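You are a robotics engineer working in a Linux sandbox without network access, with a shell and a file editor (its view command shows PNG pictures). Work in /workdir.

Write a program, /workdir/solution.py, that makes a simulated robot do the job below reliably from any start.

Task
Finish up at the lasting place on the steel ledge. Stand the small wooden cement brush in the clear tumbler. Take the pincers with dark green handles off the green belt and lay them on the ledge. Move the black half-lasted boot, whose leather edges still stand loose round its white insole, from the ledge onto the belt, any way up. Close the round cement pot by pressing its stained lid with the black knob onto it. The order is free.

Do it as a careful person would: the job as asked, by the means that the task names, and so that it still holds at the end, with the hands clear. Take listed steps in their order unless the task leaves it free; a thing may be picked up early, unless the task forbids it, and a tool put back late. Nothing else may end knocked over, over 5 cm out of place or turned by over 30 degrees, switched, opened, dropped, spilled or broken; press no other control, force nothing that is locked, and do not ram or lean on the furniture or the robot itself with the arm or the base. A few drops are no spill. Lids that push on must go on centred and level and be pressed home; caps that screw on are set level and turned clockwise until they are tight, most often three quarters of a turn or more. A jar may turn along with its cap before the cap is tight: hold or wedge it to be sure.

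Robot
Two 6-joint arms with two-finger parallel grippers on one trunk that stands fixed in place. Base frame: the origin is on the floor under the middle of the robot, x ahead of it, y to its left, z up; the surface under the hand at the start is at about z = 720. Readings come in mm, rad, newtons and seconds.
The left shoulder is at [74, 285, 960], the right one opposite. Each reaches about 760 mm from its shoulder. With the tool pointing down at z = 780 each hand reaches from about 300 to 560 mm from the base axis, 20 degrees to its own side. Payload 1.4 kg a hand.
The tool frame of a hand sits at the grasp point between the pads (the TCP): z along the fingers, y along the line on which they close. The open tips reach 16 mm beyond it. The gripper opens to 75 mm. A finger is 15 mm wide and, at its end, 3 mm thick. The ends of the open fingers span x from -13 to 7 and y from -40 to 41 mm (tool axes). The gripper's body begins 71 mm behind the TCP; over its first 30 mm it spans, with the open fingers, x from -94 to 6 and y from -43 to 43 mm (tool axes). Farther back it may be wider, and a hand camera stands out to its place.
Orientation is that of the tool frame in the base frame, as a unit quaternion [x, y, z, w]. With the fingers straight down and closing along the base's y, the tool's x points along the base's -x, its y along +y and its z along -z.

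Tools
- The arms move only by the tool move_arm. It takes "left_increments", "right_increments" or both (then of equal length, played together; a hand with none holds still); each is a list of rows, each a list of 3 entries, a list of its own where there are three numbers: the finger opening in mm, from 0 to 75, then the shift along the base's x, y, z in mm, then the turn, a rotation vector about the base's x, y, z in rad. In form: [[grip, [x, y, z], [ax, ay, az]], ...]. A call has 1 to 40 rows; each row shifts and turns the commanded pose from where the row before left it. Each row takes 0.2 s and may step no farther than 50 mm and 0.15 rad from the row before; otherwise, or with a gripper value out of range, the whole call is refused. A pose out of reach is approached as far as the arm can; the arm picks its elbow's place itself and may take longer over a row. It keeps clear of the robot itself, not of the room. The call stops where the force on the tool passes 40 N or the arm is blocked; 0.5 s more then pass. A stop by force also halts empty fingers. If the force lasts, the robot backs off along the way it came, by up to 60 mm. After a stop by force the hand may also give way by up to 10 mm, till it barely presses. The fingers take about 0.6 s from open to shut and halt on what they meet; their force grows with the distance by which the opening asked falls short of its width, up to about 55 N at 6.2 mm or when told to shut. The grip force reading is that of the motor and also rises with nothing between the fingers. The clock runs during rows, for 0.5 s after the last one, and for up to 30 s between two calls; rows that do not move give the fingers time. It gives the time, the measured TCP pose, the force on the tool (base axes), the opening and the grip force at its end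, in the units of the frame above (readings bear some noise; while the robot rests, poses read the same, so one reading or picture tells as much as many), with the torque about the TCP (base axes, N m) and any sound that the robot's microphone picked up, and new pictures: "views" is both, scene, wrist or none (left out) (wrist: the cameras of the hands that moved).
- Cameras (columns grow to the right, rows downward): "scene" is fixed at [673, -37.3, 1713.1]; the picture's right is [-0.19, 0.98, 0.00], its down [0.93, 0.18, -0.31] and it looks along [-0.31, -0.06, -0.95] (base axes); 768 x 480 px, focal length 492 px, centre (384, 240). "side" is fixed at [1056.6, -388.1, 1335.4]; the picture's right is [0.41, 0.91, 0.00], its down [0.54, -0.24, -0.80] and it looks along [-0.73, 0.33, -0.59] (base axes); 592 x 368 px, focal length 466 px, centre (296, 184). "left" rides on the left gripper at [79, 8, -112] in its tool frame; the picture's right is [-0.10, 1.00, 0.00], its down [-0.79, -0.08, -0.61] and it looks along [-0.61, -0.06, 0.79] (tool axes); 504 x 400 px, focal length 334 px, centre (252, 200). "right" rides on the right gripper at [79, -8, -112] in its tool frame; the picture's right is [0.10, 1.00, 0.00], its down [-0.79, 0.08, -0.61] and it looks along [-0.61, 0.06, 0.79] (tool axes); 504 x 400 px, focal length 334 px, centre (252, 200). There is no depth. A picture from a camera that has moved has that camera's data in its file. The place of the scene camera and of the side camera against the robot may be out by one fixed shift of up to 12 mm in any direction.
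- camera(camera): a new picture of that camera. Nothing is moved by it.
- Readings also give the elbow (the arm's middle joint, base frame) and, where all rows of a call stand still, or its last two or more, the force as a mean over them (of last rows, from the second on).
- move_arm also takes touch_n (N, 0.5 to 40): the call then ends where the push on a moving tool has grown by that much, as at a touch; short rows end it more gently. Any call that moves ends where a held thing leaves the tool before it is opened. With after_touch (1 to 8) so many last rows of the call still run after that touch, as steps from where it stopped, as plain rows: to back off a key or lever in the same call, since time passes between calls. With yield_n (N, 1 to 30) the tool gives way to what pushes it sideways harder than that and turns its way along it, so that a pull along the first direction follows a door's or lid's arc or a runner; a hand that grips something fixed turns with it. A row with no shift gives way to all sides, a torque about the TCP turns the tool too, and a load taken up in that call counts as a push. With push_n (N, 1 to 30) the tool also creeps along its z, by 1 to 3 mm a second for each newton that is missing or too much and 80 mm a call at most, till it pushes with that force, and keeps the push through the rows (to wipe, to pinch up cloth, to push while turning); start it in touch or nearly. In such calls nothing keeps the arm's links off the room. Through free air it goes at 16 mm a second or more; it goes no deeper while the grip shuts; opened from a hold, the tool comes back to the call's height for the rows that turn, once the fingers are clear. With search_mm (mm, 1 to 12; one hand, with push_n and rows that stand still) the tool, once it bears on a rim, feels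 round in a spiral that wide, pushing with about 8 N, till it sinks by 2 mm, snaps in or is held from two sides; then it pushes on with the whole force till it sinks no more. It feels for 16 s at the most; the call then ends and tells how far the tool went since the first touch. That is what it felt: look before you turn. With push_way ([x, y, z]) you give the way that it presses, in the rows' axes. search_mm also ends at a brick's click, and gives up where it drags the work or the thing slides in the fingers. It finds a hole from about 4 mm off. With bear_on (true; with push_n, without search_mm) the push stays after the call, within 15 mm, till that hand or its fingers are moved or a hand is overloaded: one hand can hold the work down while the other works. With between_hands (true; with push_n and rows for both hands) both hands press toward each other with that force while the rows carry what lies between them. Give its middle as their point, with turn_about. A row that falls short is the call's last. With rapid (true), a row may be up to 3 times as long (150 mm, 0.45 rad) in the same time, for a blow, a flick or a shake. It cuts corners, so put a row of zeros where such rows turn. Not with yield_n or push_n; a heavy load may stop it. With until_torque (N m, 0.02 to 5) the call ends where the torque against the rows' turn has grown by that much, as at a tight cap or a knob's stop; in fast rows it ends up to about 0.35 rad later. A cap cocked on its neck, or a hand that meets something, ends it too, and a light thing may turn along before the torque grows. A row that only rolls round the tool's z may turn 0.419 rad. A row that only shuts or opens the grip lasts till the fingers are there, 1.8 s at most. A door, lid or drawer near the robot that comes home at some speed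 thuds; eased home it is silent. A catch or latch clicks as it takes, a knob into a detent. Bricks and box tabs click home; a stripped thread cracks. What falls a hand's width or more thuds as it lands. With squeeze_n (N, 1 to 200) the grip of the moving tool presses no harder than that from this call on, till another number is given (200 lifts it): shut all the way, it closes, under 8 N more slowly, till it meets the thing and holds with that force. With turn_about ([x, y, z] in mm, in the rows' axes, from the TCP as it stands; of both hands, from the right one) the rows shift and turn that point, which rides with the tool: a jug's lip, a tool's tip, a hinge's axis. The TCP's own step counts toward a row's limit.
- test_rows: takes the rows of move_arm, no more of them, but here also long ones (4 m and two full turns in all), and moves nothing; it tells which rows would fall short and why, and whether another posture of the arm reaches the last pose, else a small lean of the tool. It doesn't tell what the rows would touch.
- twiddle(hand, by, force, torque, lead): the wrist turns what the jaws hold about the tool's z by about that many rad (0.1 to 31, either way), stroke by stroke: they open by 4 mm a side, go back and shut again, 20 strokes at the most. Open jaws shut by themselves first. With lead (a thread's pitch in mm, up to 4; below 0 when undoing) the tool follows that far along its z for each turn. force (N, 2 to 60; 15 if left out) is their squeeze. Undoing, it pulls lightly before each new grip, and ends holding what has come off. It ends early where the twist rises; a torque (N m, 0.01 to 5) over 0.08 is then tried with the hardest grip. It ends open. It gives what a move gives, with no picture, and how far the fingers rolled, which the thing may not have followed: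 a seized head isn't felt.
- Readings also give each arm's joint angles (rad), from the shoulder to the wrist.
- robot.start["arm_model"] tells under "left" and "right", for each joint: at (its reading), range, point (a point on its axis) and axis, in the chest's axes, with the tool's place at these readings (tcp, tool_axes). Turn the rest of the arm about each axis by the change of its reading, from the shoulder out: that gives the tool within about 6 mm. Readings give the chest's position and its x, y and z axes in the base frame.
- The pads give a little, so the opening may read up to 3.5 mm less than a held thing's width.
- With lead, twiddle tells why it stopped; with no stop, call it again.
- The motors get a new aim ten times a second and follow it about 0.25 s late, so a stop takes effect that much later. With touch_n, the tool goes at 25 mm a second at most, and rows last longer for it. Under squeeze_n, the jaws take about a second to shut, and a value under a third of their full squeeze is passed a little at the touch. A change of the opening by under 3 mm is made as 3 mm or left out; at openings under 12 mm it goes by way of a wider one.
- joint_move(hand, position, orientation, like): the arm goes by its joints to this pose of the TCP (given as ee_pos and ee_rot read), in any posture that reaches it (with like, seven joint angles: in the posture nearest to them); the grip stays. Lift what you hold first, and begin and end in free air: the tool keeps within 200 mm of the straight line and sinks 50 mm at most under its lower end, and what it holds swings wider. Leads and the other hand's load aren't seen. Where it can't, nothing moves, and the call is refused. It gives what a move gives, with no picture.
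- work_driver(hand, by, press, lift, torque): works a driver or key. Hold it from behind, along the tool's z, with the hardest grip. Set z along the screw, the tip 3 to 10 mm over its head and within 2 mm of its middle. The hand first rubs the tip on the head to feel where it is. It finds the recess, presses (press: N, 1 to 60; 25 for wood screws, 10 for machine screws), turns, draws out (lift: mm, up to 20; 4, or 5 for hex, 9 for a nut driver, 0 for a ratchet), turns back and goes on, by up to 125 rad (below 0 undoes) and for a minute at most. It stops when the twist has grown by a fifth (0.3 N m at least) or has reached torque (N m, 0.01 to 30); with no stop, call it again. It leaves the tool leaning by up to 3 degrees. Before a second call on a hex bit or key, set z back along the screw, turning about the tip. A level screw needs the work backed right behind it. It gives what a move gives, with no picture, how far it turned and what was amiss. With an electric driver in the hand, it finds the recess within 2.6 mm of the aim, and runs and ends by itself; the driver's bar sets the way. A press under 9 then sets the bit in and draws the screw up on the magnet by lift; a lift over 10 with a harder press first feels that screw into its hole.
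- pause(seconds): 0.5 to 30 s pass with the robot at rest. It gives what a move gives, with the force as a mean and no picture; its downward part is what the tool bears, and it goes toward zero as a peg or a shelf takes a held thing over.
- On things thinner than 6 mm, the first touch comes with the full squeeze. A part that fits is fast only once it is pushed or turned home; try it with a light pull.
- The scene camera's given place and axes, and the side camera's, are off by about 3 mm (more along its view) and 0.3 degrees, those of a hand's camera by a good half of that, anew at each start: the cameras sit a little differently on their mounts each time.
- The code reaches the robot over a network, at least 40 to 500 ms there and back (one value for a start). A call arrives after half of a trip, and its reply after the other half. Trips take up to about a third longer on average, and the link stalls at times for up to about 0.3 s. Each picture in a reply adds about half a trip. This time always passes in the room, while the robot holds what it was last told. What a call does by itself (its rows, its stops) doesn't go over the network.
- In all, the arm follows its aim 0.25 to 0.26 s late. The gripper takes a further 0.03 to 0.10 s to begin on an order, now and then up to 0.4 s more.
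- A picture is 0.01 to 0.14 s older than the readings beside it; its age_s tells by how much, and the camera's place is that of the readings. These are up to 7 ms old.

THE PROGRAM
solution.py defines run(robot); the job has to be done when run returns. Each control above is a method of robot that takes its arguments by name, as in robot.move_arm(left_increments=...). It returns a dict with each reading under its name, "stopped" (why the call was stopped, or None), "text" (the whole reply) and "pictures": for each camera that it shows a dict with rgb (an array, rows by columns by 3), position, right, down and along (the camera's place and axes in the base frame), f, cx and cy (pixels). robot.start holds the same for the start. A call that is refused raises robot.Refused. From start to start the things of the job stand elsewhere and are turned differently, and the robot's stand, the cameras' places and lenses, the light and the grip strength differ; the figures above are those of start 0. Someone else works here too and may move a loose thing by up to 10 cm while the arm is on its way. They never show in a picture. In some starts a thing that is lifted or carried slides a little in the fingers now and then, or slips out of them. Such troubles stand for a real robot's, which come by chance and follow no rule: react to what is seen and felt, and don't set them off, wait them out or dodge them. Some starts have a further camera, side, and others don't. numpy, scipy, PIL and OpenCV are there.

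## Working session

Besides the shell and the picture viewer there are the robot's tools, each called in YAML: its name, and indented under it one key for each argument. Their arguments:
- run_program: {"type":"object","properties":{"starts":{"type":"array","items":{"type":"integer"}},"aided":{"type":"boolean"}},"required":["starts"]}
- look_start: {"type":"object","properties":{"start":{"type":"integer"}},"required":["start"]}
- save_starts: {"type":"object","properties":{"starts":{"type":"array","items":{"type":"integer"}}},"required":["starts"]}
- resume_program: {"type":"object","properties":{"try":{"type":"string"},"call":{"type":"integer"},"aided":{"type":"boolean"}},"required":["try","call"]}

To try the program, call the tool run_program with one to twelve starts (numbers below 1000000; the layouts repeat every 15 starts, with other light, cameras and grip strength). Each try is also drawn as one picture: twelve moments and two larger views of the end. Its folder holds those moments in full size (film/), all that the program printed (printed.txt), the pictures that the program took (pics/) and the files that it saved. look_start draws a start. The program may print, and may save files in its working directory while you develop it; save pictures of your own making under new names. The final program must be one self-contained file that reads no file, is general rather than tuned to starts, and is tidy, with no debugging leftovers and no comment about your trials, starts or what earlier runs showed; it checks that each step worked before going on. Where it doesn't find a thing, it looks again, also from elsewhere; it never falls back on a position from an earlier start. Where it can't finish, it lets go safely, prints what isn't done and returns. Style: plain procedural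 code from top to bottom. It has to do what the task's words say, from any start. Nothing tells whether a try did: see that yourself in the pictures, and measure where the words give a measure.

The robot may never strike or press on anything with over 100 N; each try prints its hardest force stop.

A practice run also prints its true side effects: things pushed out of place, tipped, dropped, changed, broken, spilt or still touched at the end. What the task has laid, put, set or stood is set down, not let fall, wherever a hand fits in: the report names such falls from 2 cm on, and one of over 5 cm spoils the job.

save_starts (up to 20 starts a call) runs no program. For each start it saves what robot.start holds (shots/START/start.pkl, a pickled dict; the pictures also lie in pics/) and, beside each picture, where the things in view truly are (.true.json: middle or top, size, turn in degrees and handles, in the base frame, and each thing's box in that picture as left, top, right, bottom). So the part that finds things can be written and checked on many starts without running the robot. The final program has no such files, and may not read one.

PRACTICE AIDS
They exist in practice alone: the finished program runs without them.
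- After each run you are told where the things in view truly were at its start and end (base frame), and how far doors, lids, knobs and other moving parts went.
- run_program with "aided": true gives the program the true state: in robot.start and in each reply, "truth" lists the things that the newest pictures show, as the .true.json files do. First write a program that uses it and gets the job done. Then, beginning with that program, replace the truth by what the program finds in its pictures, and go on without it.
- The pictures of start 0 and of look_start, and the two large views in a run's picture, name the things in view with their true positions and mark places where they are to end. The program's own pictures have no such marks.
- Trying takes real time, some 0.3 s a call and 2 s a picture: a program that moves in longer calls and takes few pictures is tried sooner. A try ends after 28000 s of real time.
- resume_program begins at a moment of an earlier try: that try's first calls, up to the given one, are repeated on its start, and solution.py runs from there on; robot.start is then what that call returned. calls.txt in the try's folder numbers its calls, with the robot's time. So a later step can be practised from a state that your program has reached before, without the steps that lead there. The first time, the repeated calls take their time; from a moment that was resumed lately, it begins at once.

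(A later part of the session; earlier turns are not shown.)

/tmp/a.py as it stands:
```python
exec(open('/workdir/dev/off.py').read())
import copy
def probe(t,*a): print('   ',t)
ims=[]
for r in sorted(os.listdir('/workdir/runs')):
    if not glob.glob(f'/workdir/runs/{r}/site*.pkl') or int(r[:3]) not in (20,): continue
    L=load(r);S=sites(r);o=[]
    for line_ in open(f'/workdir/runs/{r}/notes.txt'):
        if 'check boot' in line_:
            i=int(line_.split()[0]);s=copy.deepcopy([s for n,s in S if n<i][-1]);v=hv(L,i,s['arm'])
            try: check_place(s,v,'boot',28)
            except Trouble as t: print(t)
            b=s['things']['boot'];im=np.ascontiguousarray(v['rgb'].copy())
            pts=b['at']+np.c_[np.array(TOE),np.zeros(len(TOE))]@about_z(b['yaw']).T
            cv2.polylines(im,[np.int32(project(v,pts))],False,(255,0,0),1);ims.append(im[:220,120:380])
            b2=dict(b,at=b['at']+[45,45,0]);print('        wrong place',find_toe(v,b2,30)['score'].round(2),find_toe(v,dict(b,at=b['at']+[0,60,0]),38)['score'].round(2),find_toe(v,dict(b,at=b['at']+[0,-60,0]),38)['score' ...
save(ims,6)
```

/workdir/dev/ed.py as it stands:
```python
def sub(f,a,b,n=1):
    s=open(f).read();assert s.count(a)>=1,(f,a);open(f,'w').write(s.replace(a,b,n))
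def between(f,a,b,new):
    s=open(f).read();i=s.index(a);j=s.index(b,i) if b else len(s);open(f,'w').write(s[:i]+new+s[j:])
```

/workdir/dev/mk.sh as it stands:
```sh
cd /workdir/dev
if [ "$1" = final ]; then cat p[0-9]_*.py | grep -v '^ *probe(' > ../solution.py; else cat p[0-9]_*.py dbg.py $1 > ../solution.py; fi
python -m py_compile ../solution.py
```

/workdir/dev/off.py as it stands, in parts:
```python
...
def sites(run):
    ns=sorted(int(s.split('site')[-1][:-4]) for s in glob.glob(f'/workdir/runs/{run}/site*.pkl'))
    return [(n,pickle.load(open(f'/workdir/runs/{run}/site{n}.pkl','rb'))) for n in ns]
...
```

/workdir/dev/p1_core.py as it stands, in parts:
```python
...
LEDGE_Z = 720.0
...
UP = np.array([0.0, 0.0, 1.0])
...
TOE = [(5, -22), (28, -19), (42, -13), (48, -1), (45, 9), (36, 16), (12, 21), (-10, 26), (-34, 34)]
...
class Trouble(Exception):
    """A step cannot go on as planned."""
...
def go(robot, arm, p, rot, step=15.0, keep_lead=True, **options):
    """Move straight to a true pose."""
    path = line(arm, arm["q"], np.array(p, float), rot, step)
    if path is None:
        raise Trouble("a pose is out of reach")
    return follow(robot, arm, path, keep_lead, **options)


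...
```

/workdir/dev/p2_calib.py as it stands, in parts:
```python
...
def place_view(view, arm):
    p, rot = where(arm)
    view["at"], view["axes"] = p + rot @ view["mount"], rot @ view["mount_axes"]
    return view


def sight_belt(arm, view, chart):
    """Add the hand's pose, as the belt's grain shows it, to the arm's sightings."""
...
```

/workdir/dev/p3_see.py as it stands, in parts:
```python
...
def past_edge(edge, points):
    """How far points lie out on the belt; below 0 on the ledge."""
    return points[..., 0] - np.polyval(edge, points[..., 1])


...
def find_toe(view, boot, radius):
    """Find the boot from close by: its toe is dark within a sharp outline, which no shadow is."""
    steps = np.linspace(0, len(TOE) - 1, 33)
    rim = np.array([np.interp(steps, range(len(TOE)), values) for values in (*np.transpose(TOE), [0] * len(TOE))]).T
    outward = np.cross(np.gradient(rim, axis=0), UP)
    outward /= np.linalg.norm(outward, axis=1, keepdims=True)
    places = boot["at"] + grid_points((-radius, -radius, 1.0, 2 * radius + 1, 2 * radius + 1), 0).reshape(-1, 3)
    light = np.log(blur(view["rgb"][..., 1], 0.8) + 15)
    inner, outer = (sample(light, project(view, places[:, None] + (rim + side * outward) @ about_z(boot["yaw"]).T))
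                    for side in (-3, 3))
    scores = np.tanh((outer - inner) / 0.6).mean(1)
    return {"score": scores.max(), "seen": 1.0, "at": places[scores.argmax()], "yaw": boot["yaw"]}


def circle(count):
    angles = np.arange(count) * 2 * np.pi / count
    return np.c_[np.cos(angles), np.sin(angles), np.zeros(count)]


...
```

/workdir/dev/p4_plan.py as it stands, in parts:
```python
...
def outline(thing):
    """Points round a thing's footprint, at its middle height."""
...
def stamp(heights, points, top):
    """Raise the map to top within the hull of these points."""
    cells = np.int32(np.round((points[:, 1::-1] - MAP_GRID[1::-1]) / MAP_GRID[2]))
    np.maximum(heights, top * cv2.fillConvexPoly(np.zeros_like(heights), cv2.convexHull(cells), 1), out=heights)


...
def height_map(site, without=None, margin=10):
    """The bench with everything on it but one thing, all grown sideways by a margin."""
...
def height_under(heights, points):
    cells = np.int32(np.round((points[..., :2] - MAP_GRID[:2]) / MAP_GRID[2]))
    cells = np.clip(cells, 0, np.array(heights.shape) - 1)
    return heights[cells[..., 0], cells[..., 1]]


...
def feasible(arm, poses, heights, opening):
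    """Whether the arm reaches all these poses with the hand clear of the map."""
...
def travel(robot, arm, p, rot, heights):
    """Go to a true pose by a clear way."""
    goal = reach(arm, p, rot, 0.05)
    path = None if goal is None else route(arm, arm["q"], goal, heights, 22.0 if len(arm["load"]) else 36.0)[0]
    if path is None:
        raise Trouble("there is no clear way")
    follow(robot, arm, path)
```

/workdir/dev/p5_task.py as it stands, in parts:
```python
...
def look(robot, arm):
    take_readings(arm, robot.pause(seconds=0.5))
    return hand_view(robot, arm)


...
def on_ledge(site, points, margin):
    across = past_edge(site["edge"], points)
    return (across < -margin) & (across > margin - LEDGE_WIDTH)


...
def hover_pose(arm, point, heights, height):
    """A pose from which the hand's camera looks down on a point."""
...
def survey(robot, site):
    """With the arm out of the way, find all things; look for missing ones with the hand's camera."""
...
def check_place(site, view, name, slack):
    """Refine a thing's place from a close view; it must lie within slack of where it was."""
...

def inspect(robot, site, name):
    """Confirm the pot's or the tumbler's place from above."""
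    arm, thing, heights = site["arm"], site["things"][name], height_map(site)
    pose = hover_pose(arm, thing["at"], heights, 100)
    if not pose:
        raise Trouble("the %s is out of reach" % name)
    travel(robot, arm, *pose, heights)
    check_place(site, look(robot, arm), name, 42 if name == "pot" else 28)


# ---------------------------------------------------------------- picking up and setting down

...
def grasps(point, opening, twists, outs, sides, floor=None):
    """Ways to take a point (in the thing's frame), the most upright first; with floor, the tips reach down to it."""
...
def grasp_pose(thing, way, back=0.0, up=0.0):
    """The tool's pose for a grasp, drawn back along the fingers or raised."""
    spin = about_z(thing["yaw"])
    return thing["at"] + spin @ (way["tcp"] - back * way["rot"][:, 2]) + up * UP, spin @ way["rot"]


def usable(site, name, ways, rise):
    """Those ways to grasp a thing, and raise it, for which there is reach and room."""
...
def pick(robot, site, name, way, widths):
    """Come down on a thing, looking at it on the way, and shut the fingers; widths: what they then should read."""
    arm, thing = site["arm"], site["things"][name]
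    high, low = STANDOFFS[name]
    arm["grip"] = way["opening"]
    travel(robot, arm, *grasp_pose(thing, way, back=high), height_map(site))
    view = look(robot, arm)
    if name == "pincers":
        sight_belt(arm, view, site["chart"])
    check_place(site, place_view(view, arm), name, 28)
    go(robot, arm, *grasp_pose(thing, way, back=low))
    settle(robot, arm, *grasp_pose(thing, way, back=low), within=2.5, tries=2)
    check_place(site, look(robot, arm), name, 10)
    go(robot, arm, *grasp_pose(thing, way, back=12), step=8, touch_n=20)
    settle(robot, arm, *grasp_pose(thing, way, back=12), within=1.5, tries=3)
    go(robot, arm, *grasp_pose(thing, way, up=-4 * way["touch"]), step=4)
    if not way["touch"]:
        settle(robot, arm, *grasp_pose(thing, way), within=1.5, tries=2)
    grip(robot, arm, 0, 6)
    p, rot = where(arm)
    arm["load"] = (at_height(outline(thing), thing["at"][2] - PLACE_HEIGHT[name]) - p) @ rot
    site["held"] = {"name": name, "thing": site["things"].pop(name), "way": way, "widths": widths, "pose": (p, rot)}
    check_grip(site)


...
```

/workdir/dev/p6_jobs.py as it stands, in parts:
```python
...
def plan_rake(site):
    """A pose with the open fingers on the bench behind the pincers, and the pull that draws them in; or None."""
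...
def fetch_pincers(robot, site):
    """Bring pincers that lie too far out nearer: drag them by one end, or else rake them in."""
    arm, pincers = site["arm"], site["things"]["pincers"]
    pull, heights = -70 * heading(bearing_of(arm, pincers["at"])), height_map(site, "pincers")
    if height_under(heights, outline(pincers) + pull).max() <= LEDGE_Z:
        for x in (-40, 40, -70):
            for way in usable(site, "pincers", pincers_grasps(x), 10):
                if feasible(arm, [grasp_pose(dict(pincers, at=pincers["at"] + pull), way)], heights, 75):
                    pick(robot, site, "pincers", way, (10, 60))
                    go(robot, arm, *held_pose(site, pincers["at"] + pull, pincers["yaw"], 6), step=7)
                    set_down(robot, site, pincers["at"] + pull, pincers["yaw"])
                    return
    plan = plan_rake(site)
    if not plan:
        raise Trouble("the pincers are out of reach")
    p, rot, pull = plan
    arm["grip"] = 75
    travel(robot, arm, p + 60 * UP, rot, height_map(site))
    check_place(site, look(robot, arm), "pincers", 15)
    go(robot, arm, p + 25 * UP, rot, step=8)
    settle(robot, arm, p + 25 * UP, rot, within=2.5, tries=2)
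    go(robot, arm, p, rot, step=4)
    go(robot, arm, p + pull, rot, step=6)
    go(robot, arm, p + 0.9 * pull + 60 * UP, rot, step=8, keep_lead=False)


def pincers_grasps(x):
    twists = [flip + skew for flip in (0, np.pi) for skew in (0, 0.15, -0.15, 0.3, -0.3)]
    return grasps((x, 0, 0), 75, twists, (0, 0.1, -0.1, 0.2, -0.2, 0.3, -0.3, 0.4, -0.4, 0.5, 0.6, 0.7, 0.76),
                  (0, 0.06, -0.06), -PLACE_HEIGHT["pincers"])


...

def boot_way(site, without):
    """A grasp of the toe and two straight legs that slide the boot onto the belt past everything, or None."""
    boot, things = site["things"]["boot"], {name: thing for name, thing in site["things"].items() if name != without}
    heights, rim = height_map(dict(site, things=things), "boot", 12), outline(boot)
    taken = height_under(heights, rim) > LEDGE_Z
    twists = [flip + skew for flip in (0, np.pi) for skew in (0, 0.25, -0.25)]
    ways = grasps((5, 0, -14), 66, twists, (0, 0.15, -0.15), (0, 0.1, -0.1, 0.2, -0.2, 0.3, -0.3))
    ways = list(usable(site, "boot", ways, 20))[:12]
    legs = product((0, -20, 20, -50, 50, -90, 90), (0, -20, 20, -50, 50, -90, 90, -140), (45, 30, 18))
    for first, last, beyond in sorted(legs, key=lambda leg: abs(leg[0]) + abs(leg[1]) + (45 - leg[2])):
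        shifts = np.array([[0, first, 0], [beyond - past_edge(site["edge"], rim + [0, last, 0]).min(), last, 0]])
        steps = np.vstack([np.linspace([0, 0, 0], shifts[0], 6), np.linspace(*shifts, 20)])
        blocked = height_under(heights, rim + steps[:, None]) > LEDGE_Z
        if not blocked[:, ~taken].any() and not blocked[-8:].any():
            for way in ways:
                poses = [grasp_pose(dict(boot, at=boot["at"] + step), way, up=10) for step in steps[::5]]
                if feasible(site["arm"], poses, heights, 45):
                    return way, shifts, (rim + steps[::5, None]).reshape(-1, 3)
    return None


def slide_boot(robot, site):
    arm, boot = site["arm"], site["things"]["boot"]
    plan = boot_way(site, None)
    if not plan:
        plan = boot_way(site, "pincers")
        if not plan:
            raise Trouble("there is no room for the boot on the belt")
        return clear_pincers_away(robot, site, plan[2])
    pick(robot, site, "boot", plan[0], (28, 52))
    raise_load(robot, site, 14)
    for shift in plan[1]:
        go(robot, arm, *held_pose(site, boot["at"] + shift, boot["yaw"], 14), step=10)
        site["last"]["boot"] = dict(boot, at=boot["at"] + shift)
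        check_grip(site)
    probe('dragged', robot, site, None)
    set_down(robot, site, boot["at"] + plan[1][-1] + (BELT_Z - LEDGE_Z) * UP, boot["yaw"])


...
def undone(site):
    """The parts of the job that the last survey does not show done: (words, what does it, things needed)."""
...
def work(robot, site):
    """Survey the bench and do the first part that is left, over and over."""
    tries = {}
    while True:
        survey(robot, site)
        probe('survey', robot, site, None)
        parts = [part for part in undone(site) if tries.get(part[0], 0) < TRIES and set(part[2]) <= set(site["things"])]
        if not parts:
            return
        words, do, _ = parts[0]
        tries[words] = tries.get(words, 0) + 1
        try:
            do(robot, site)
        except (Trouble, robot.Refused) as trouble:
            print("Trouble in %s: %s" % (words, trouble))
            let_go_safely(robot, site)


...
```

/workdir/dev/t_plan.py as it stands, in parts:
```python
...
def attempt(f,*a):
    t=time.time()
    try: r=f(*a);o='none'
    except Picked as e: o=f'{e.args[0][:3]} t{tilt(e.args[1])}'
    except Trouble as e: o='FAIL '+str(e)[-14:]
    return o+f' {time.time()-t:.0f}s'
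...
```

View /tmp/m0.png

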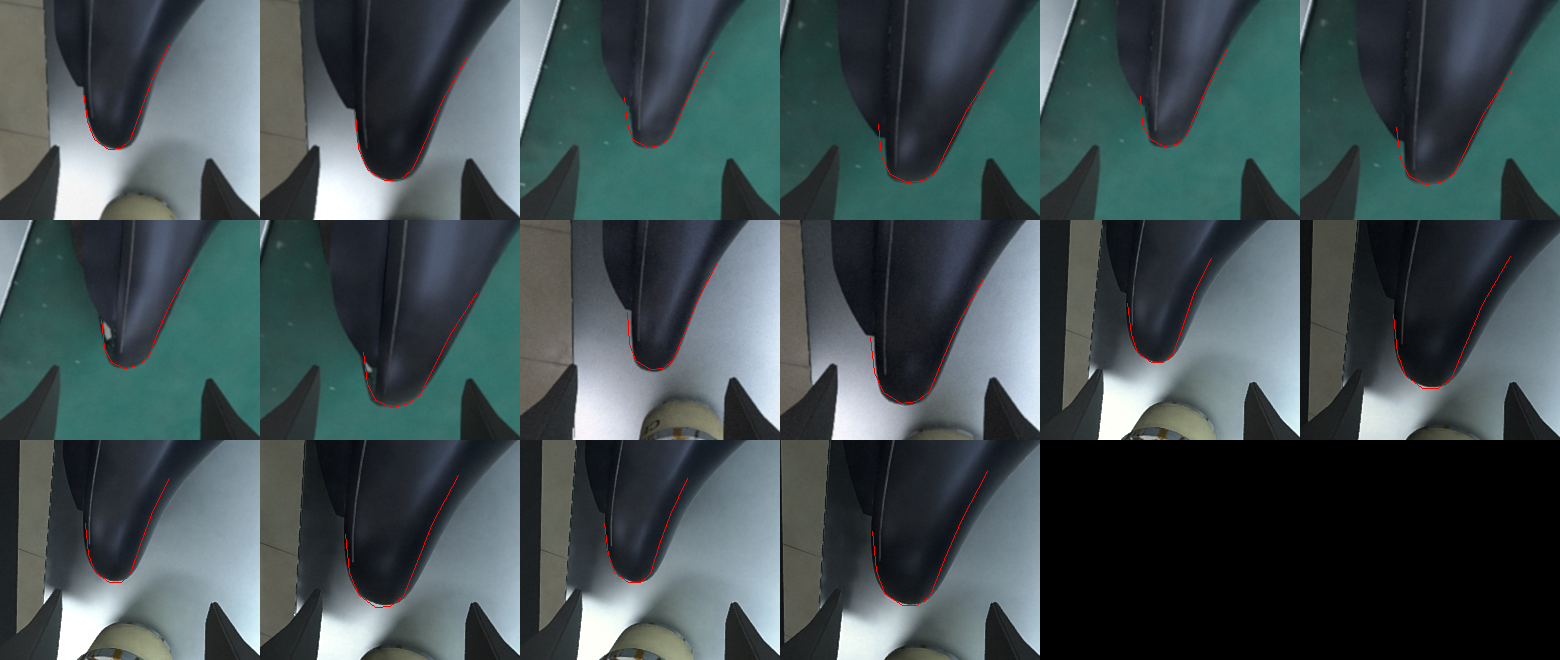

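```bash
cd /workdir/dev && cat > /tmp/e.py <<'E'
exec(open('/workdir/dev/ed.py').read())
sub('p3_see.py','''(*np.transpose(TOE), [0] * len(TOE))]).T''','''(*np.transpose(TOE), [8] * len(TOE))]).T''')
sub('p3_see.py','''    scores = np.tanh((outer - inner) / 0.6).mean(1)
''','''    scores = np.tanh((outer - inner) / 0.6).mean(1) - 0.15
''')
between('p5_task.py','def inspect(','# ---------------------------------------------------------------- picking','''def look_at(robot, site, name):
    """Refine a thing's place from where the hand is; far out on the belt, the hand's own place too."""
    arm = site["arm"]
    view = look(robot, arm)
    if name == "pincers":
        sight_belt(arm, view, site["chart"])
    check_place(site, place_view(view, arm), name, 42 if name == "pot" else 28)


def inspect(robot, site, name):
    """Confirm a thing's place from above."""
    arm, thing, heights = site["arm"], site["things"][name], height_map(site)
    pose = hover_pose(arm, thing["at"], heights, 100)
    if not pose:
        raise Trouble("the %s cannot be looked at" % name)
    travel(robot, arm, *pose, heights)
    look_at(robot, site, name)


''')
sub('p5_task.py','''    view = look(robot, arm)
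    if name == "pincers":
        sight_belt(arm, view, site["chart"])
    check_place(site, place_view(view, arm), name, 28)
    go(robot, arm, *grasp_pose(thing, way, back=low))''','''    look_at(robot, site, name)
    go(robot, arm, *grasp_pose(thing, way, back=low))''')
sub('p6_jobs.py','''    plan = plan_rake(site)
    if not plan:
        raise Trouble("the pincers are out of reach")
    p, rot, pull = plan
    arm["grip"] = 75
    travel(robot, arm, p + 60 * UP, rot, height_map(site))
    check_place(site, look(robot, arm), "pincers", 15)
''','''    arm["grip"] = 75
    inspect(robot, site, "pincers")
    plan = plan_rake(site)
    if not plan:
        raise Trouble("the pincers are out of reach")
    p, rot, pull = plan
    travel(robot, arm, p + 60 * UP, rot, height_map(site))
''')
sub('p6_jobs.py','''    go(robot, arm, p, rot, step=4)
    go(robot, arm, p + pull''','''    go(robot, arm, p, rot, step=4, touch_n=25)
    go(robot, arm, p + pull''')
between('p6_jobs.py','def boot_way(','def slide_boot','''def spares_pincers(site, footprint, ways):
    """Whether the pincers could still be taken in one of these ways with the boot lying about here."""
    strangers = site["strangers"].copy()
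    stamp(strangers, np.vstack([footprint + 20 * corner for corner in circle(8)]), site["things"]["boot"]["top"])
    return any(usable(dict(site, strangers=strangers), "pincers", ways, 45))


def boot_way(site, without):
    """A grasp of the toe and two straight legs that slide the boot onto the belt past everything, or None."""
    boot, things = site["things"]["boot"], {name: thing for name, thing in site["things"].items() if name != without}
    heights, rim = height_map(dict(site, things=things), "boot", 12), outline(boot)
    taken = height_under(heights, rim) > LEDGE_Z
    twists = [flip + skew for flip in (0, np.pi) for skew in (0, 0.25, -0.25)]
    ways = grasps((5, 0, -14), 66, twists, (0, 0.15, -0.15), (0, 0.1, -0.1, 0.2, -0.2, 0.3, -0.3))
    ways = list(usable(site, "boot", ways, 20))[:20]
    waiting = "pincers" in things and not on_ledge(site, outline(things["pincers"]), 0).all()
    takes = list(usable(site, "pincers", pincers_grasps(0), 45))[:40] if waiting else None
    legs = product((0, -20, 20, -50, 50, -90, 90), (0, -20, 20, -50, 50, -90, 90, -140), (45, 30, 18))
    for first, last, beyond in sorted(legs, key=lambda leg: abs(leg[0]) + abs(leg[1]) + (45 - leg[2])):
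        shifts = np.array([[0, first, 0], [beyond - past_edge(site["edge"], rim + [0, last, 0]).min(), last, 0]])
        steps = np.vstack([np.linspace([0, 0, 0], shifts[0], 6), np.linspace(*shifts, 20)])
        blocked = height_under(heights, rim + steps[:, None]) > LEDGE_Z
        if blocked[:, ~taken].any() or blocked[-8:].any() or waiting and not spares_pincers(site, rim + shifts[1], takes):
            continue
        for way in ways:
            stops = [shifts[1] + [12, 0, 0], *steps[::5]]
            poses = [grasp_pose(dict(boot, at=boot["at"] + stop), way, up=14) for stop in stops]
            if feasible(site["arm"], poses, heights, 45):
                return way, shifts, (rim + steps[::5, None]).reshape(-1, 3)
    return None


''')
sub('p6_jobs.py','''    tries = {}
    while True:
        survey(robot, site)
        probe('survey', robot, site, None)
''','''    tries, fewest = {}, np.inf
    while True:
        survey(robot, site)
        probe('survey', robot, site, None)
        if len(undone(site)) < fewest:
            tries, fewest = {}, len(undone(site))
''')
E
python /tmp/e.py; cat t_plan.py; python /tmp/a.py | grep check | tr '\n' ';'
```

```text
import off
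from off import *
import copy
base=lsite('014_start0');start=load('014_start0')[0][2]
def truth(n):
    T={}
    for c in('scene','side','right','left'):
        for f in glob.glob(f'/workdir/shots/{n}/pics/*_{c}.true.json'):
            t=json.load(open(f))
            for x in (t if isinstance(t,list) else t['things']): T.setdefault(x['name'],x)
    return T
T0=truth(0)
def mk(n):
    T=truth(n);sh=np.array(T['cement pot lid']['centre'])-T0['cement pot lid']['centre'];sh[2]=0
    s={'arm':make_arm(start,'right'),'edge':np.array([0,420+sh[0]]),'held':None,'pressed':False,'things':copy.deepcopy(base['things']),'last':{}}
    st=np.roll(base['strangers'],(int(sh[0]/4),int(sh[1]/4)),(0,1));P=grid_points(MAP_GRID,0)
    st[(P[...,0]<230+sh[0])|(st<=720)|(st>1000)]=0;st=np.maximum(st,floor_at(s['edge'],P))
    st[P[...,0]<PLINTH_FRONT]=PLINTH_TOP;st[np.hypot(P[...,0]-60,np.abs(P[...,1])-300)<80]=1100;s['strangers']=np.float32(st)
    for k,tn in dict(lid='cement pot lid',pot='cement pot',tumbler='tumbler',brush='cement brush',pincers='lasting pincers',boot='half-lasted boot').items():
        t=s['things'][k];off0=(t['at']-T0[tn]['centre'])*[1,1,0]-[7.8,-3.5,0];dy=np.radians(T[tn]['yaw']-T0[tn]['yaw']) if 'shape' in t else 0
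        t['at']=np.r_[(np.array(T[tn]['centre'])+about_z(dy)@off0)[:2],t['at'][2]];t['yaw']=wrap(t['yaw']+dy)
    return s,sh
class Picked(Exception): pass
def fake(robot,site,name,way,widths): raise Picked(name,way)
off.pick=fake
def ftravel(*a): raise Picked('rake',{'rot':a[3]})
off.travel=ftravel
def tilt(way): return round(float(np.arccos(-way['rot'][2,2])),2)
def attempt(f,*a):
    t=time.time()
    try: r=f(*a);o='none'
    except Picked as e: o=f'{e.args[0][:3]} t{tilt(e.args[1])}'
    except Trouble as e: o='FAIL '+str(e)[-14:]
    return o+f' {time.time()-t:.0f}s'
if __name__=='__main__':
  for n in range(15):
    s,sh=mk(n);th=s['things'];o=f"{n} sh{sh[:2]} pot{th['pot']['at'][:2].round()} pin{th['pincers']['at'][:2].round()} {np.degrees(th['pincers']['yaw']):.0f}"
    try: w,sw=plan_lid(s);o+=f' | lid t{tilt(w)} sw{sw:.1f}'
    except Trouble: o+=' | LID FAIL'
    th['lid'].update(at=th['pot']['at']+5*UP,top=815.,on_pot=True);th['brush']={'at':th['tumbler']['at'],'radius':55,'top':905.}
    o+=' | boot: '+attempt(slide_boot,None,s)
    th['boot']['at']=th['boot']['at']+[230,0,0];b=th.pop('boot')
    o+=' | lay: '+attempt(lay_pincers,None,s)
    print(o,flush=True)
    check boot [-7.  0.] 0.77/1.00;    check boot [-6. -2.] 0.80/1.00;    check boot [0. 3.] 0.53/1.00;    check boot [2. 1.] 0.59/1.00;    check boot [0. 3.] 0.54/1.00;    check boot [1. 1.] 0.59/1.00;    check boot [-2.  1.] 0.48/1.00;    check boot [0. 1.] 0.58/1.00;    check boot [3. 2.] 0.75/1.00;    check boot [ 2. -1.] 0.81/1.00;    check boot [-6.  4.] 0.61/1.00;    check boot [-4.  2.] 0.69/1.00;    check boot [-7.  4.] 0.61/1.00;    check boot [-6.  2.] 0.66/1.00;    check boot [-7.  3.] 0.61/1.00;    check boot [-4.  2.] 0.69/1.00;
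```

```bash
cd /workdir/dev && cat > /tmp/a.py <<'E'
import sys;sys.path.insert(0,'/workdir/dev')
from t_plan import *
off.inspect=lambda *a:None
for r,k in (('020_start101',2),('020_start103',2),('020_start115',2),('020_start115',3),('020_start117',2),('020_start101',3)):
    s=sites(r)[k][1];print(r,k,attempt(slide_boot,None,s),flush=True)
E
python /tmp/a.py; sed -i 's/^off.travel=ftravel/off.travel=ftravel;off.inspect=lambda *a:None/' t_plan.py; python t_plan.py
```

```text
020_start101 2 boo t0.2 2s
020_start103 2 boo t0.1 1s
020_start115 2 pin t0.2 2s
020_start115 3 boo t0.3 1s
020_start117 2 rak t0.76 4s
020_start101 3 boo t0.15 1s
0 sh[0. 0.] pot[ 279. -412.] pin[ 609. -128.] -170 | lid t0.1 sw-0.3 | boot: pin t0.4 2s | lay: pin t0.4 1s
1 sh[0. 0.] pot[ 360. -408.] pin[ 577. -117.] -15 | lid t0.1 sw-0.1 | boot: pin t0.3 2s | lay: pin t0.3 1s
2 sh[0. 0.] pot[ 292. -404.] pin[ 692. -154.] -138 | lid t0.1 sw-0.2 | boot: pin t0.76 2s | lay: pin t0.7 1s
3 sh[0. 0.] pot[ 330. -380.] pin[ 607. -213.] 117 | lid t0.1 sw-0.1 | boot: pin t0.12 2s | lay: pin t0.12 1s
4 sh[ 50. -50.] pot[ 388. -522.] pin[ 615. -219.] -104 | lid t0.17 sw-0.3 | boot: pin t0.12 3s | lay: pin t0.12 1s
5 sh[50. 50.] pot[ 352. -342.] pin[ 579. -127.] -74 | lid t0.1 sw-0.0 | boot: pin t0.12 3s | lay: pin t0.12 1s
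6 sh[50.  0.] pot[ 353. -393.] pin[ 622. -225.] 99 | lid t0.17 sw-0.1 | boot: pin t0.4 3s | lay: pin t0.4 1s
7 sh[0. 0.] pot[ 334. -504.] pin[ 589. -101.] 155 | lid t0.1 sw-0.4 | boot: boo t0.0 1s | lay: pin t0.4 1s
8 sh[0. 0.] pot[ 259. -433.] pin[ 654. -153.] 173 | lid t0.1 sw-0.4 | boot: pin t0.6 3s | lay: pin t0.6 1s
9 sh[0. 0.] pot[ 240. -411.] pin[ 589. -134.] -37 | lid t0.1 sw0.2 | boot: pin t0.4 2s | lay: pin t0.4 1s
10 sh[-50.   0.] pot[ 252. -407.] pin[ 549. -130.] -161 | lid t0.1 sw-0.3 | boot: pin t0.2 2s | lay: pin t0.2 1s
11 sh[  0. -50.] pot[ 296. -466.] pin[ 603. -123.] 175 | lid t0.1 sw-0.3 | boot: boo t0.15 1s | lay: pin t0.4 1s
12 sh[50. 50.] pot[ 296. -396.] pin[ 608. -116.] 108 | lid t0.1 sw-0.3 | boot: pin t0.7 3s | lay: pin t0.76 1s
13 sh[  0. -50.] pot[ 309. -445.] pin[ 657. -110.] -174 | lid t0.1 sw-0.2 | boot: boo t0.1 1s | lay: pin t0.6 1s
14 sh[  0. -50.] pot[ 361. -496.] pin[ 557. -158.] 170 | lid t0.1 sw-0.3 | boot: boo t0.1 1s | lay: pin t0.2 1s
```

```bash
cd /workdir/dev && sh mk.sh && echo ok
```

```text
ok
```

run_program:
  starts: [132,133,130,124,122,126]

```text
start 132: the program ran to its end; ended at 465 s after 241 calls; force stops 0; side effects: none; picture: runs/021_start132/film.png
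truly, at the start (base frame, mm): cement brush middle [507.0, -260.0, 720.0], turned 0.0 degrees; tea glass top [315.0, 220.0, 732.0], turned 62.0 degrees; lasting pincers middle [602.0, -112.0, 724.0], turned 101.0 degrees; steel ledge top [357.0, 400.0, 720.0], turned 0.0 degrees; half-lasted boot middle [380.0, -131.0, 755.0], turned -89.0 degrees; cement pot middle [296.0, -395.0, 751.0], turned -103.0 degrees; outer heel margin of the first open boot middle [296.0, -80.0, 790.0], turned to 72.0 degrees (shut 0.0, open 125.0); outer ball margin of the first open boot middle [297.0, -153.0, 799.0], turned to 72.0 degrees (shut 0.0, open 125.0); inner heel margin of the first open boot middle [291.0, -85.0, 730.0], turned to 72.0 degrees (shut 0.0, open 125.0); tumbler middle [315.0, 220.0, 766.0], turned 62.0 degrees; inner ball margin of the first open boot middle [291.0, -159.0, 731.0], turned to 72.0 degrees (shut 0.0, open 125.0); lasted boot middle [566.0, 166.0, 749.0], turned 84.0 degrees; cement pot lid middle [560.0, -350.0, 733.0], turned 0.0 degrees; start button middle [601.0, -667.0, 788.0], slid to -0.0 (shut 0.0, open 4.0); green pincer handle middle [628.0, -114.0, 724.0], turned to 12.9 degrees (shut 0.0, open 32.0)
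truly, at the end (base frame, mm): cement brush middle [331.0, 264.0, 816.0], turned 170.0 degrees; tea glass top [320.0, 233.0, 732.0], turned 64.0 degrees; lasting pincers middle [566.0, -334.0, 724.0], turned 88.0 degrees; steel ledge top [357.0, 400.0, 720.0], turned 0.0 degrees; half-lasted boot middle [380.0, -131.0, 755.0], turned -89.0 degrees; cement pot middle [296.0, -396.0, 751.0], turned -103.0 degrees; cement pot lid middle [296.0, -396.0, 792.0], turned -18.0 degrees; flask cap middle [202.0, 772.0, 636.0], turned 0.0 degrees; tumbler middle [320.0, 233.0, 766.0], turned 64.0 degrees; start button middle [601.0, -667.0, 788.0], slid to -0.0 (shut 0.0, open 4.0); outer ball margin of the first open boot middle [297.0, -153.0, 799.0], turned to 72.0 degrees (shut 0.0, open 125.0); lasted boot middle [576.0, 496.0, 779.0], turned -19.0 degrees
truly, parts that move: outer heel margin of the first open boot turns from 0 (shut) to 125 (open) degrees: 72 at the start, 72 to 72 on the way, 72 at the end; outer ball margin of the first open boot turns from 0 (shut) to 125 (open) degrees: 72 at the start, 72 to 72 on the way, 72 at the end; inner heel margin of the first open boot turns from 0 (shut) to 125 (open) degrees: 72 at the start, 72 to 72 on the way, 72 at the end; inner ball margin of the first open boot turns from 0 (shut) to 125 (open) degrees: 72 at the start, 72 to 72 on the way, 72 at the end; start button slides from 0 (shut) to 4 (open) mm: -0 at the start, -0 to -0 on the way, -0 at the end; green pincer handle turns from 0 (shut) to 32 (open) degrees: 12.9 at the start, 0 to 12.9 on the way, 0 at the end; belt direction switch turns from -40 (shut) to 40 (open) degrees: -40 at the start, -40 to -40 on the way, -40 at the end; stop button slides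 from 0 (shut) to 4 (open) mm: -0 at the start, -0 to -0 on the way, -0 at the end
Trouble in standing the brush in the tumbler: the arm stopped: stopped in row 7 (right hand): the held thing left the tool; the commanded pose is now the measured one
Trouble in moving the boot onto the belt: the pincers is not in the fingers as it should be
Trouble in moving the boot onto the belt: the pincers is not in the fingers as it should be
Trouble in moving the boot onto the belt: the arm stopped: stopped in row 13 (right hand): the held thing left the tool; the commanded pose is now the measured one
Trouble in laying the pincers on the ledge: there is no place for the pincers
Trouble in laying the pincers on the ledge: there is no place for the pincers
Trouble in laying the pincers on the ledge: there is no place for the pincers
Trouble in laying the pincers on the ledge: there is no place for the pincers
Not done: moving the boot onto the belt; laying the pincers on the ledge

start 133: the program ran to its end; ended at 379 s after 224 calls; force stops 0; side effects: none; picture: runs/021_start133/film.png
truly, at the start (base frame, mm): cement brush middle [457.0, -360.0, 720.0], turned 0.0 degrees; tea glass top [260.0, 109.0, 732.0], turned 24.0 degrees; lasting pincers middle [652.0, -115.0, 724.0], turned 179.0 degrees; steel ledge top [307.0, 300.0, 720.0], turned 0.0 degrees; half-lasted boot middle [330.0, -231.0, 755.0], turned -89.0 degrees; cement pot middle [309.0, -444.0, 751.0], turned -92.0 degrees; outer ball margin of the first open boot middle [247.0, -253.0, 799.0], turned to 72.0 degrees (shut 0.0, open 125.0); tumbler middle [260.0, 109.0, 766.0], turned 24.0 degrees; outer heel margin of the first open boot middle [246.0, -180.0, 790.0], turned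 to 72.0 degrees (shut 0.0, open 125.0); inner heel margin of the first open boot middle [241.0, -185.0, 730.0], turned to 72.0 degrees (shut 0.0, open 125.0); lasted boot middle [516.0, 66.0, 749.0], turned 84.0 degrees; cement pot lid middle [510.0, -450.0, 733.0], turned 0.0 degrees
truly, at the end (base frame, mm): cement brush middle [269.0, 143.0, 815.0], turned 170.0 degrees; tea glass top [261.0, 111.0, 732.0], turned 24.0 degrees; lasting pincers middle [311.0, -185.0, 728.0], turned -106.0 degrees; steel ledge top [307.0, 300.0, 720.0], turned 0.0 degrees; half-lasted boot middle [554.0, -313.0, 751.0], turned -84.0 degrees; cement pot middle [310.0, -445.0, 751.0], turned -92.0 degrees; green pincer handle middle [305.0, -171.0, 728.0], turned to 0.0 degrees (shut 0.0, open 32.0); outer heel margin of the first open boot middle [465.0, -270.0, 786.0], turned to 71.8 degrees (shut 0.0, open 125.0); outer ball margin of the first open boot middle [473.0, -343.0, 795.0], turned to 71.9 degrees (shut 0.0, open 125.0); inner heel margin of the first open boot middle [461.0, -276.0, 726.0], turned to 72.1 degrees (shut 0.0, open 125.0); cement pot lid middle [310.0, -445.0, 792.0], turned -11.0 degrees; inner ball margin of the first open boot middle [468.0, -349.0, 727.0], turned to 72.1 degrees (shut 0.0, open 125.0); lasted boot middle [516.0, 66.0, 749.0], turned 84.0 degrees; tumbler middle [261.0, 111.0, 766.0], turned 24.0 degrees; flask cap middle [152.0, 672.0, 636.0], turned 0.0 degrees; lasted boot middle [543.0, 588.0, 779.0], turned 2.0 degrees
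truly, parts that move: outer ball margin of the first open boot turns from 0 (shut) to 125 (open) degrees: 72 at the start, 71.9 to 72 on the way, 71.9 at the end; outer heel margin of the first open boot turns from 0 (shut) to 125 (open) degrees: 72 at the start, 71.8 to 72 on the way, 71.8 at the end; inner heel margin of the first open boot turns from 0 (shut) to 125 (open) degrees: 72 at the start, 72 to 72.1 on the way, 72.1 at the end; green pincer handle turns from 0 (shut) to 32 (open) degrees: 12.9 at the start, -0 to 12.9 on the way, 0 at the end; start button slides from 0 (shut) to 4 (open) mm: -0 at the start, -0 to -0 on the way, -0 at the end; belt direction switch turns from -40 (shut) to 40 (open) degrees: -40 at the start, -40 to -40 on the way, -40 at the end; stop button slides from 0 (shut) to 4 (open) mm: -0 at the start, -0 to -0 on the way, -0 at the end; inner ball margin of the first open boot turns from 0 (shut) to 125 (open) degrees: 72.1 at the start, 72.1 to 72.1 on the way, 72.1 at the end
Trouble in standing the brush in the tumbler: the brush is not in the fingers as it should be
Trouble in standing the brush in the tumbler: the brush is not in the fingers as it should be
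All done.

start 130: the program ran to its end; ended at 504 s after 240 calls; force stops 0; side effects: none; picture: runs/021_start130/film.png
truly, at the start (base frame, mm): cement brush middle [407.0, -310.0, 720.0], turned 0.0 degrees; tea glass top [279.0, 20.0, 732.0], turned -143.0 degrees; lasting pincers middle [545.0, -136.0, 724.0], turned -168.0 degrees; steel ledge top [257.0, 350.0, 720.0], turned 0.0 degrees; half-lasted boot middle [280.0, -181.0, 755.0], turned -89.0 degrees; cement pot middle [252.0, -406.0, 751.0], turned 42.0 degrees; tumbler middle [279.0, 20.0, 766.0], turned -143.0 degrees; outer heel margin of the first open boot middle [196.0, -130.0, 790.0], turned to 72.0 degrees (shut 0.0, open 125.0); cement pot lid middle [460.0, -400.0, 733.0], turned 0.0 degrees; outer ball margin of the first open boot middle [197.0, -203.0, 799.0], turned to 72.0 degrees (shut 0.0, open 125.0); lasted boot middle [466.0, 116.0, 749.0], turned 84.0 degrees; green pincer handle middle [546.0, -110.0, 724.0], turned to 12.9 degrees (shut 0.0, open 32.0); start button middle [501.0, -717.0, 788.0], slid to -0.0 (shut 0.0, open 4.0); belt direction switch middle [564.0, -726.0, 792.0], turned to -40.0 degrees (shut -40.0, open 40.0); lasted boot middle [590.0, 192.0, 749.0], turned 102.0 degrees
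truly, at the end (base frame, mm): cement brush middle [292.0, 55.0, 816.0], turned 160.0 degrees; tea glass top [281.0, 24.0, 732.0], turned -143.0 degrees; lasting pincers middle [262.0, -199.0, 728.0], turned -90.0 degrees; steel ledge top [257.0, 350.0, 720.0], turned 0.0 degrees; half-lasted boot middle [513.0, -169.0, 751.0], turned -82.0 degrees; cement pot middle [252.0, -406.0, 751.0], turned 42.0 degrees; green pincer handle middle [253.0, -188.0, 728.0], turned to -0.0 degrees (shut 0.0, open 32.0); outer ball margin of the first open boot middle [434.0, -201.0, 795.0], turned to 68.7 degrees (shut 0.0, open 125.0); outer heel margin of the first open boot middle [424.0, -129.0, 786.0], turned to 71.7 degrees (shut 0.0, open 125.0); cement pot lid middle [252.0, -406.0, 792.0], turned -16.0 degrees; inner ball margin of the first open boot middle [428.0, -208.0, 727.0], turned to 72.2 degrees (shut 0.0, open 125.0); inner heel margin of the first open boot middle [419.0, -134.0, 726.0], turned to 72.3 degrees (shut 0.0, open 125.0); tumbler middle [281.0, 24.0, 766.0], turned -143.0 degrees; lasted boot middle [493.0, 638.0, 779.0], turned 2.0 degrees; lasted boot middle [476.0, 446.0, 779.0], turned -19.0 degrees; lasted boot middle [466.0, 116.0, 749.0], turned 84.0 degrees
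truly, parts that move: outer heel margin of the first open boot turns from 0 (shut) to 125 (open) degrees: 72 at the start, 71.7 to 72 on the way, 71.7 at the end; outer ball margin of the first open boot turns from 0 (shut) to 125 (open) degrees: 72 at the start, -0 to 72 on the way, 68.7 at the end; green pincer handle turns from 0 (shut) to 32 (open) degrees: 12.9 at the start, -0 to 12.9 on the way, -0 at the end; start button slides from 0 (shut) to 4 (open) mm: -0 at the start, -0 to -0 on the way, -0 at the end; belt direction switch turns from -40 (shut) to 40 (open) degrees: -40 at the start, -40 to -40 on the way, -40 at the end; stop button slides from 0 (shut) to 4 (open) mm: -0 at the start, -0 to -0 on the way, -0 at the end; inner heel margin of the first open boot turns from 0 (shut) to 125 (open) degrees: 72 at the start, 72 to 72.3 on the way, 72.3 at the end; inner ball margin of the first open boot turns from 0 (shut) to 125 (open) degrees: 72.2 at the start, 72.2 to 72.2 on the way, 72.2 at the end
Trouble in moving the boot onto the belt: the arm stopped: stopped in row 7 (right hand): the held thing left the tool; the commanded pose is now the measured one
Trouble in moving the boot onto the belt: the arm stopped: stopped in row 6 (right hand): the held thing left the tool; the commanded pose is now the measured one
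All done.

start 124: the program ran to its end; ended at 662 s after 346 calls; force stops 0; side effects: none; picture: runs/021_start124/film.png
truly, at the start (base frame, mm): cement brush middle [507.0, -360.0, 720.0], turned 0.0 degrees; tea glass top [389.0, 45.0, 732.0], turned -138.0 degrees; lasting pincers middle [618.0, -225.0, 724.0], turned -111.0 degrees; steel ledge top [357.0, 300.0, 720.0], turned 0.0 degrees; half-lasted boot middle [380.0, -231.0, 755.0], turned -89.0 degrees; cement pot middle [388.0, -521.0, 751.0], turned 164.0 degrees; outer heel margin of the first open boot middle [296.0, -180.0, 790.0], turned to 72.0 degrees (shut 0.0, open 125.0); outer ball margin of the first open boot middle [297.0, -253.0, 799.0], turned to 72.0 degrees (shut 0.0, open 125.0); tumbler middle [389.0, 45.0, 766.0], turned -138.0 degrees; inner heel margin of the first open boot middle [291.0, -185.0, 730.0], turned to 72.0 degrees (shut 0.0, open 125.0); inner ball margin of the first open boot middle [291.0, -259.0, 731.0], turned to 72.0 degrees (shut 0.0, open 125.0); cement pot lid middle [560.0, -450.0, 733.0], turned 0.0 degrees; lasted boot middle [566.0, 66.0, 749.0], turned 84.0 degrees; green pincer handle middle [597.0, -210.0, 724.0], turned to 12.9 degrees (shut 0.0, open 32.0)
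truly, at the end (base frame, mm): cement brush middle [510.0, -297.0, 720.0], turned 0.0 degrees; tea glass top [389.0, 45.0, 732.0], turned -138.0 degrees; lasting pincers middle [360.0, 193.0, 728.0], turned -119.0 degrees; steel ledge top [357.0, 300.0, 720.0], turned 0.0 degrees; half-lasted boot middle [380.0, -231.0, 755.0], turned -89.0 degrees; cement pot middle [391.0, -521.0, 751.0], turned 166.0 degrees; green pincer handle middle [358.0, 208.0, 728.0], turned to 0.0 degrees (shut 0.0, open 32.0); tumbler middle [389.0, 45.0, 766.0], turned -138.0 degrees; lasted boot middle [566.0, 66.0, 749.0], turned 84.0 degrees; flask cap middle [202.0, 672.0, 636.0], turned 0.0 degrees; outer heel margin of the first open boot middle [296.0, -180.0, 790.0], turned to 72.0 degrees (shut 0.0, open 125.0); lasted boot middle [576.0, 396.0, 779.0], turned -19.0 degrees; inner heel margin of the first open boot middle [291.0, -185.0, 730.0], turned to 72.0 degrees (shut 0.0, open 125.0); lasted boot middle [690.0, 142.0, 749.0], turned 102.0 degrees; outer ball margin of the first open boot middle [297.0, -253.0, 799.0], turned to 72.0 degrees (shut 0.0, open 125.0); vacuum flask middle [202.0, 672.0, 549.0], turned 0.0 degrees
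truly, parts that move: outer heel margin of the first open boot turns from 0 (shut) to 125 (open) degrees: 72 at the start, 72 to 72 on the way, 72 at the end; outer ball margin of the first open boot turns from 0 (shut) to 125 (open) degrees: 72 at the start, 72 to 72 on the way, 72 at the end; inner heel margin of the first open boot turns from 0 (shut) to 125 (open) degrees: 72 at the start, 72 to 72 on the way, 72 at the end; inner ball margin of the first open boot turns from 0 (shut) to 125 (open) degrees: 72 at the start, 72 to 72 on the way, 72 at the end; green pincer handle turns from 0 (shut) to 32 (open) degrees: 12.9 at the start, -0 to 12.9 on the way, 0 at the end; belt direction switch turns from -40 (shut) to 40 (open) degrees: -40 at the start, -40 to -40 on the way, -40 at the end
Trouble in standing the brush in the tumbler: the brush has moved
Trouble in standing the brush in the tumbler: the brush is not in the fingers as it should be
Trouble in moving the boot onto the belt: there is no room for the boot on the belt
Trouble in moving the boot onto the belt: there is no room for the boot on the belt
Trouble in moving the boot onto the belt: there is no room for the boot on the belt
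Trouble in moving the boot onto the belt: there is no room for the boot on the belt
Trouble in laying the pincers on the ledge: the pincers is not in the fingers as it should be
Trouble in standing the brush in the tumbler: the brush has moved
Trouble in standing the brush in the tumbler: the brush has moved
Trouble in standing the brush in the tumbler: the brush has moved
Trouble in standing the brush in the tumbler: the brush has moved
Trouble in moving the boot onto the belt: there is no room for the boot on the belt
Trouble in moving the boot onto the belt: there is no room for the boot on the belt
Trouble in moving the boot onto the belt: there is no room for the boot on the belt
Trouble in moving the boot onto the belt: there is no room for the boot on the belt
Not done: standing the brush in the tumbler; moving the boot onto the belt

start 122: the program ran to its end; ended at 439 s after 274 calls; force stops 1, the hardest at 40 N; side effects: none; picture: runs/021_start122/film.png
truly, at the start (base frame, mm): cement brush middle [457.0, -310.0, 720.0], turned 0.0 degrees; tea glass top [351.0, 8.0, 732.0], turned -12.0 degrees; lasting pincers middle [691.0, -161.0, 724.0], turned -145.0 degrees; steel ledge top [307.0, 350.0, 720.0], turned 0.0 degrees; half-lasted boot middle [330.0, -181.0, 755.0], turned -89.0 degrees; cement pot middle [292.0, -403.0, 751.0], turned -164.0 degrees; tumbler middle [351.0, 8.0, 766.0], turned -12.0 degrees; cement pot lid middle [510.0, -400.0, 733.0], turned 0.0 degrees; outer ball margin of the first open boot middle [247.0, -203.0, 799.0], turned to 72.0 degrees (shut 0.0, open 125.0); outer heel margin of the first open boot middle [246.0, -130.0, 790.0], turned to 72.0 degrees (shut 0.0, open 125.0);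 lasted boot middle [516.0, 116.0, 749.0], turned 84.0 degrees; inner heel margin of the first open boot middle [241.0, -135.0, 730.0], turned to 72.0 degrees (shut 0.0, open 125.0); green pincer handle middle [682.0, -137.0, 724.0], turned to 12.9 degrees (shut 0.0, open 32.0); start button middle [551.0, -717.0, 788.0], slid to -0.0 (shut 0.0, open 4.0)
truly, at the end (base frame, mm): cement brush middle [366.0, 38.0, 815.0], turned 152.0 degrees; tea glass top [351.0, 8.0, 732.0], turned -12.0 degrees; lasting pincers middle [305.0, -250.0, 728.0], turned -135.0 degrees; steel ledge top [307.0, 350.0, 720.0], turned 0.0 degrees; half-lasted boot middle [582.0, -162.0, 751.0], turned -82.0 degrees; cement pot middle [292.0, -403.0, 751.0], turned -164.0 degrees; green pincer handle middle [307.0, -235.0, 728.0], turned to 0.0 degrees (shut 0.0, open 32.0); cement pot lid middle [292.0, -403.0, 792.0], turned -10.0 degrees; outer ball margin of the first open boot middle [503.0, -194.0, 795.0], turned to 69.5 degrees (shut 0.0, open 125.0); outer heel margin of the first open boot middle [492.0, -122.0, 785.0], turned to 69.5 degrees (shut 0.0, open 125.0); inner ball margin of the first open boot middle [497.0, -201.0, 727.0], turned to 72.2 degrees (shut 0.0, open 125.0); inner heel margin of the first open boot middle [488.0, -128.0, 726.0], turned to 70.0 degrees (shut 0.0, open 125.0); tumbler middle [351.0, 8.0, 766.0], turned -12.0 degrees; flask cap middle [152.0, 722.0, 636.0], turned 0.0 degrees; lasted boot middle [526.0, 446.0, 779.0], turned -19.0 degrees; lasted boot middle [543.0, 638.0, 779.0], turned 2.0 degrees
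truly, parts that move: outer ball margin of the first open boot turns from 0 (shut) to 125 (open) degrees: 72 at the start, 47.8 to 72 on the way, 69.5 at the end; outer heel margin of the first open boot turns from 0 (shut) to 125 (open) degrees: 72 at the start, 67.1 to 72 on the way, 69.5 at the end; inner heel margin of the first open boot turns from 0 (shut) to 125 (open) degrees: 72 at the start, 69.6 to 72.2 on the way, 70 at the end; green pincer handle turns from 0 (shut) to 32 (open) degrees: 12.9 at the start, -0 to 12.9 on the way, 0 at the end; start button slides from 0 (shut) to 4 (open) mm: -0 at the start, -0 to -0 on the way, -0 at the end; belt direction switch turns from -40 (shut) to 40 (open) degrees: -40 at the start, -40 to -40 on the way, -40 at the end; stop button slides from 0 (shut) to 4 (open) mm: -0 at the start, -0 to -0 on the way, -0 at the end; belt speed dial turns from -60 (shut) to 60 (open) degrees: -60 at the start, -60 to -60 on the way, -60 at the end
Trouble in standing the brush in the tumbler: the brush is not in the fingers as it should be
Trouble in moving the boot onto the belt: the boot is not in the fingers as it should be
Trouble in moving the boot onto the belt: the boot is not in the fingers as it should be
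All done.

start 126: the program ran to its end; ended at 519 s after 264 calls; force stops 0; side effects: none; picture: runs/021_start126/film.png
truly, at the start (base frame, mm): cement brush middle [507.0, -310.0, 720.0], turned 0.0 degrees; tea glass top [285.0, 201.0, 732.0], turned 166.0 degrees; lasting pincers middle [617.0, -220.0, 724.0], turned 92.0 degrees; steel ledge top [357.0, 350.0, 720.0], turned 0.0 degrees; half-lasted boot middle [380.0, -181.0, 755.0], turned -89.0 degrees; cement pot middle [353.0, -392.0, 751.0], turned 99.0 degrees; outer ball margin of the first open boot middle [297.0, -203.0, 799.0], turned to 72.0 degrees (shut 0.0, open 125.0); outer heel margin of the first open boot middle [296.0, -130.0, 790.0], turned to 72.0 degrees (shut 0.0, open 125.0); inner ball margin of the first open boot middle [291.0, -209.0, 731.0], turned to 72.0 degrees (shut 0.0, open 125.0); tumbler middle [285.0, 201.0, 766.0], turned 166.0 degrees; inner heel margin of the first open boot middle [291.0, -135.0, 730.0], turned to 72.0 degrees (shut 0.0, open 125.0); lasted boot middle [566.0, 116.0, 749.0], turned 84.0 degrees; cement pot lid middle [560.0, -400.0, 733.0], turned 0.0 degrees
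truly, at the end (base frame, mm): cement brush middle [296.0, 232.0, 816.0], turned 170.0 degrees; tea glass top [285.0, 201.0, 732.0], turned 166.0 degrees; lasting pincers middle [368.0, -181.0, 728.0], turned 75.0 degrees; steel ledge top [357.0, 350.0, 720.0], turned 0.0 degrees; half-lasted boot middle [619.0, -177.0, 751.0], turned -88.0 degrees; cement pot middle [354.0, -391.0, 751.0], turned 99.0 degrees; cement pot lid middle [354.0, -391.0, 792.0], turned -6.0 degrees; green pincer handle middle [374.0, -194.0, 728.0], turned to 0.0 degrees (shut 0.0, open 32.0); outer ball margin of the first open boot middle [537.0, -202.0, 795.0], turned to 71.8 degrees (shut 0.0, open 125.0); inner ball margin of the first open boot middle [531.0, -208.0, 727.0], turned to 72.2 degrees (shut 0.0, open 125.0); flask cap middle [202.0, 722.0, 636.0], turned 0.0 degrees; outer heel margin of the first open boot middle [533.0, -129.0, 786.0], turned to 71.8 degrees (shut 0.0, open 125.0); start button middle [601.0, -717.0, 788.0], slid to -0.0 (shut 0.0, open 4.0); inner heel margin of the first open boot middle [528.0, -134.0, 726.0], turned to 70.1 degrees (shut 0.0, open 125.0); stop button middle [601.0, -783.0, 788.0], slid to -0.0 (shut 0.0, open 4.0); belt direction switch middle [664.0, -726.0, 792.0], turned to -40.0 degrees (shut -40.0, open 40.0)
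truly, parts that move: outer ball margin of the first open boot turns from 0 (shut) to 125 (open) degrees: 72 at the start, 71.8 to 72 on the way, 71.8 at the end; outer heel margin of the first open boot turns from 0 (shut) to 125 (open) degrees: 72 at the start, 71.8 to 72 on the way, 71.8 at the end; inner ball margin of the first open boot turns from 0 (shut) to 125 (open) degrees: 72 at the start, 72 to 72.2 on the way, 72.2 at the end; inner heel margin of the first open boot turns from 0 (shut) to 125 (open) degrees: 72 at the start, 69.6 to 72.1 on the way, 70.1 at the end; green pincer handle turns from 0 (shut) to 32 (open) degrees: 12.9 at the start, -0 to 12.9 on the way, 0 at the end; start button slides from 0 (shut) to 4 (open) mm: -0 at the start, -0 to -0 on the way, -0 at the end; belt direction switch turns from -40 (shut) to 40 (open) degrees: -40 at the start, -40 to -40 on the way, -40 at the end; stop button slides from 0 (shut) to 4 (open) mm: -0 at the start, -0 to -0 on the way, -0 at the end
Trouble in moving the boot onto the belt: the pincers is not in the fingers as it should be
Trouble in laying the pincers on the ledge: the pincers has moved
Trouble in laying the pincers on the ledge: the pincers has moved
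Trouble in laying the pincers on the ledge: the pincers has moved
Not done: laying the pincers on the ledge
```

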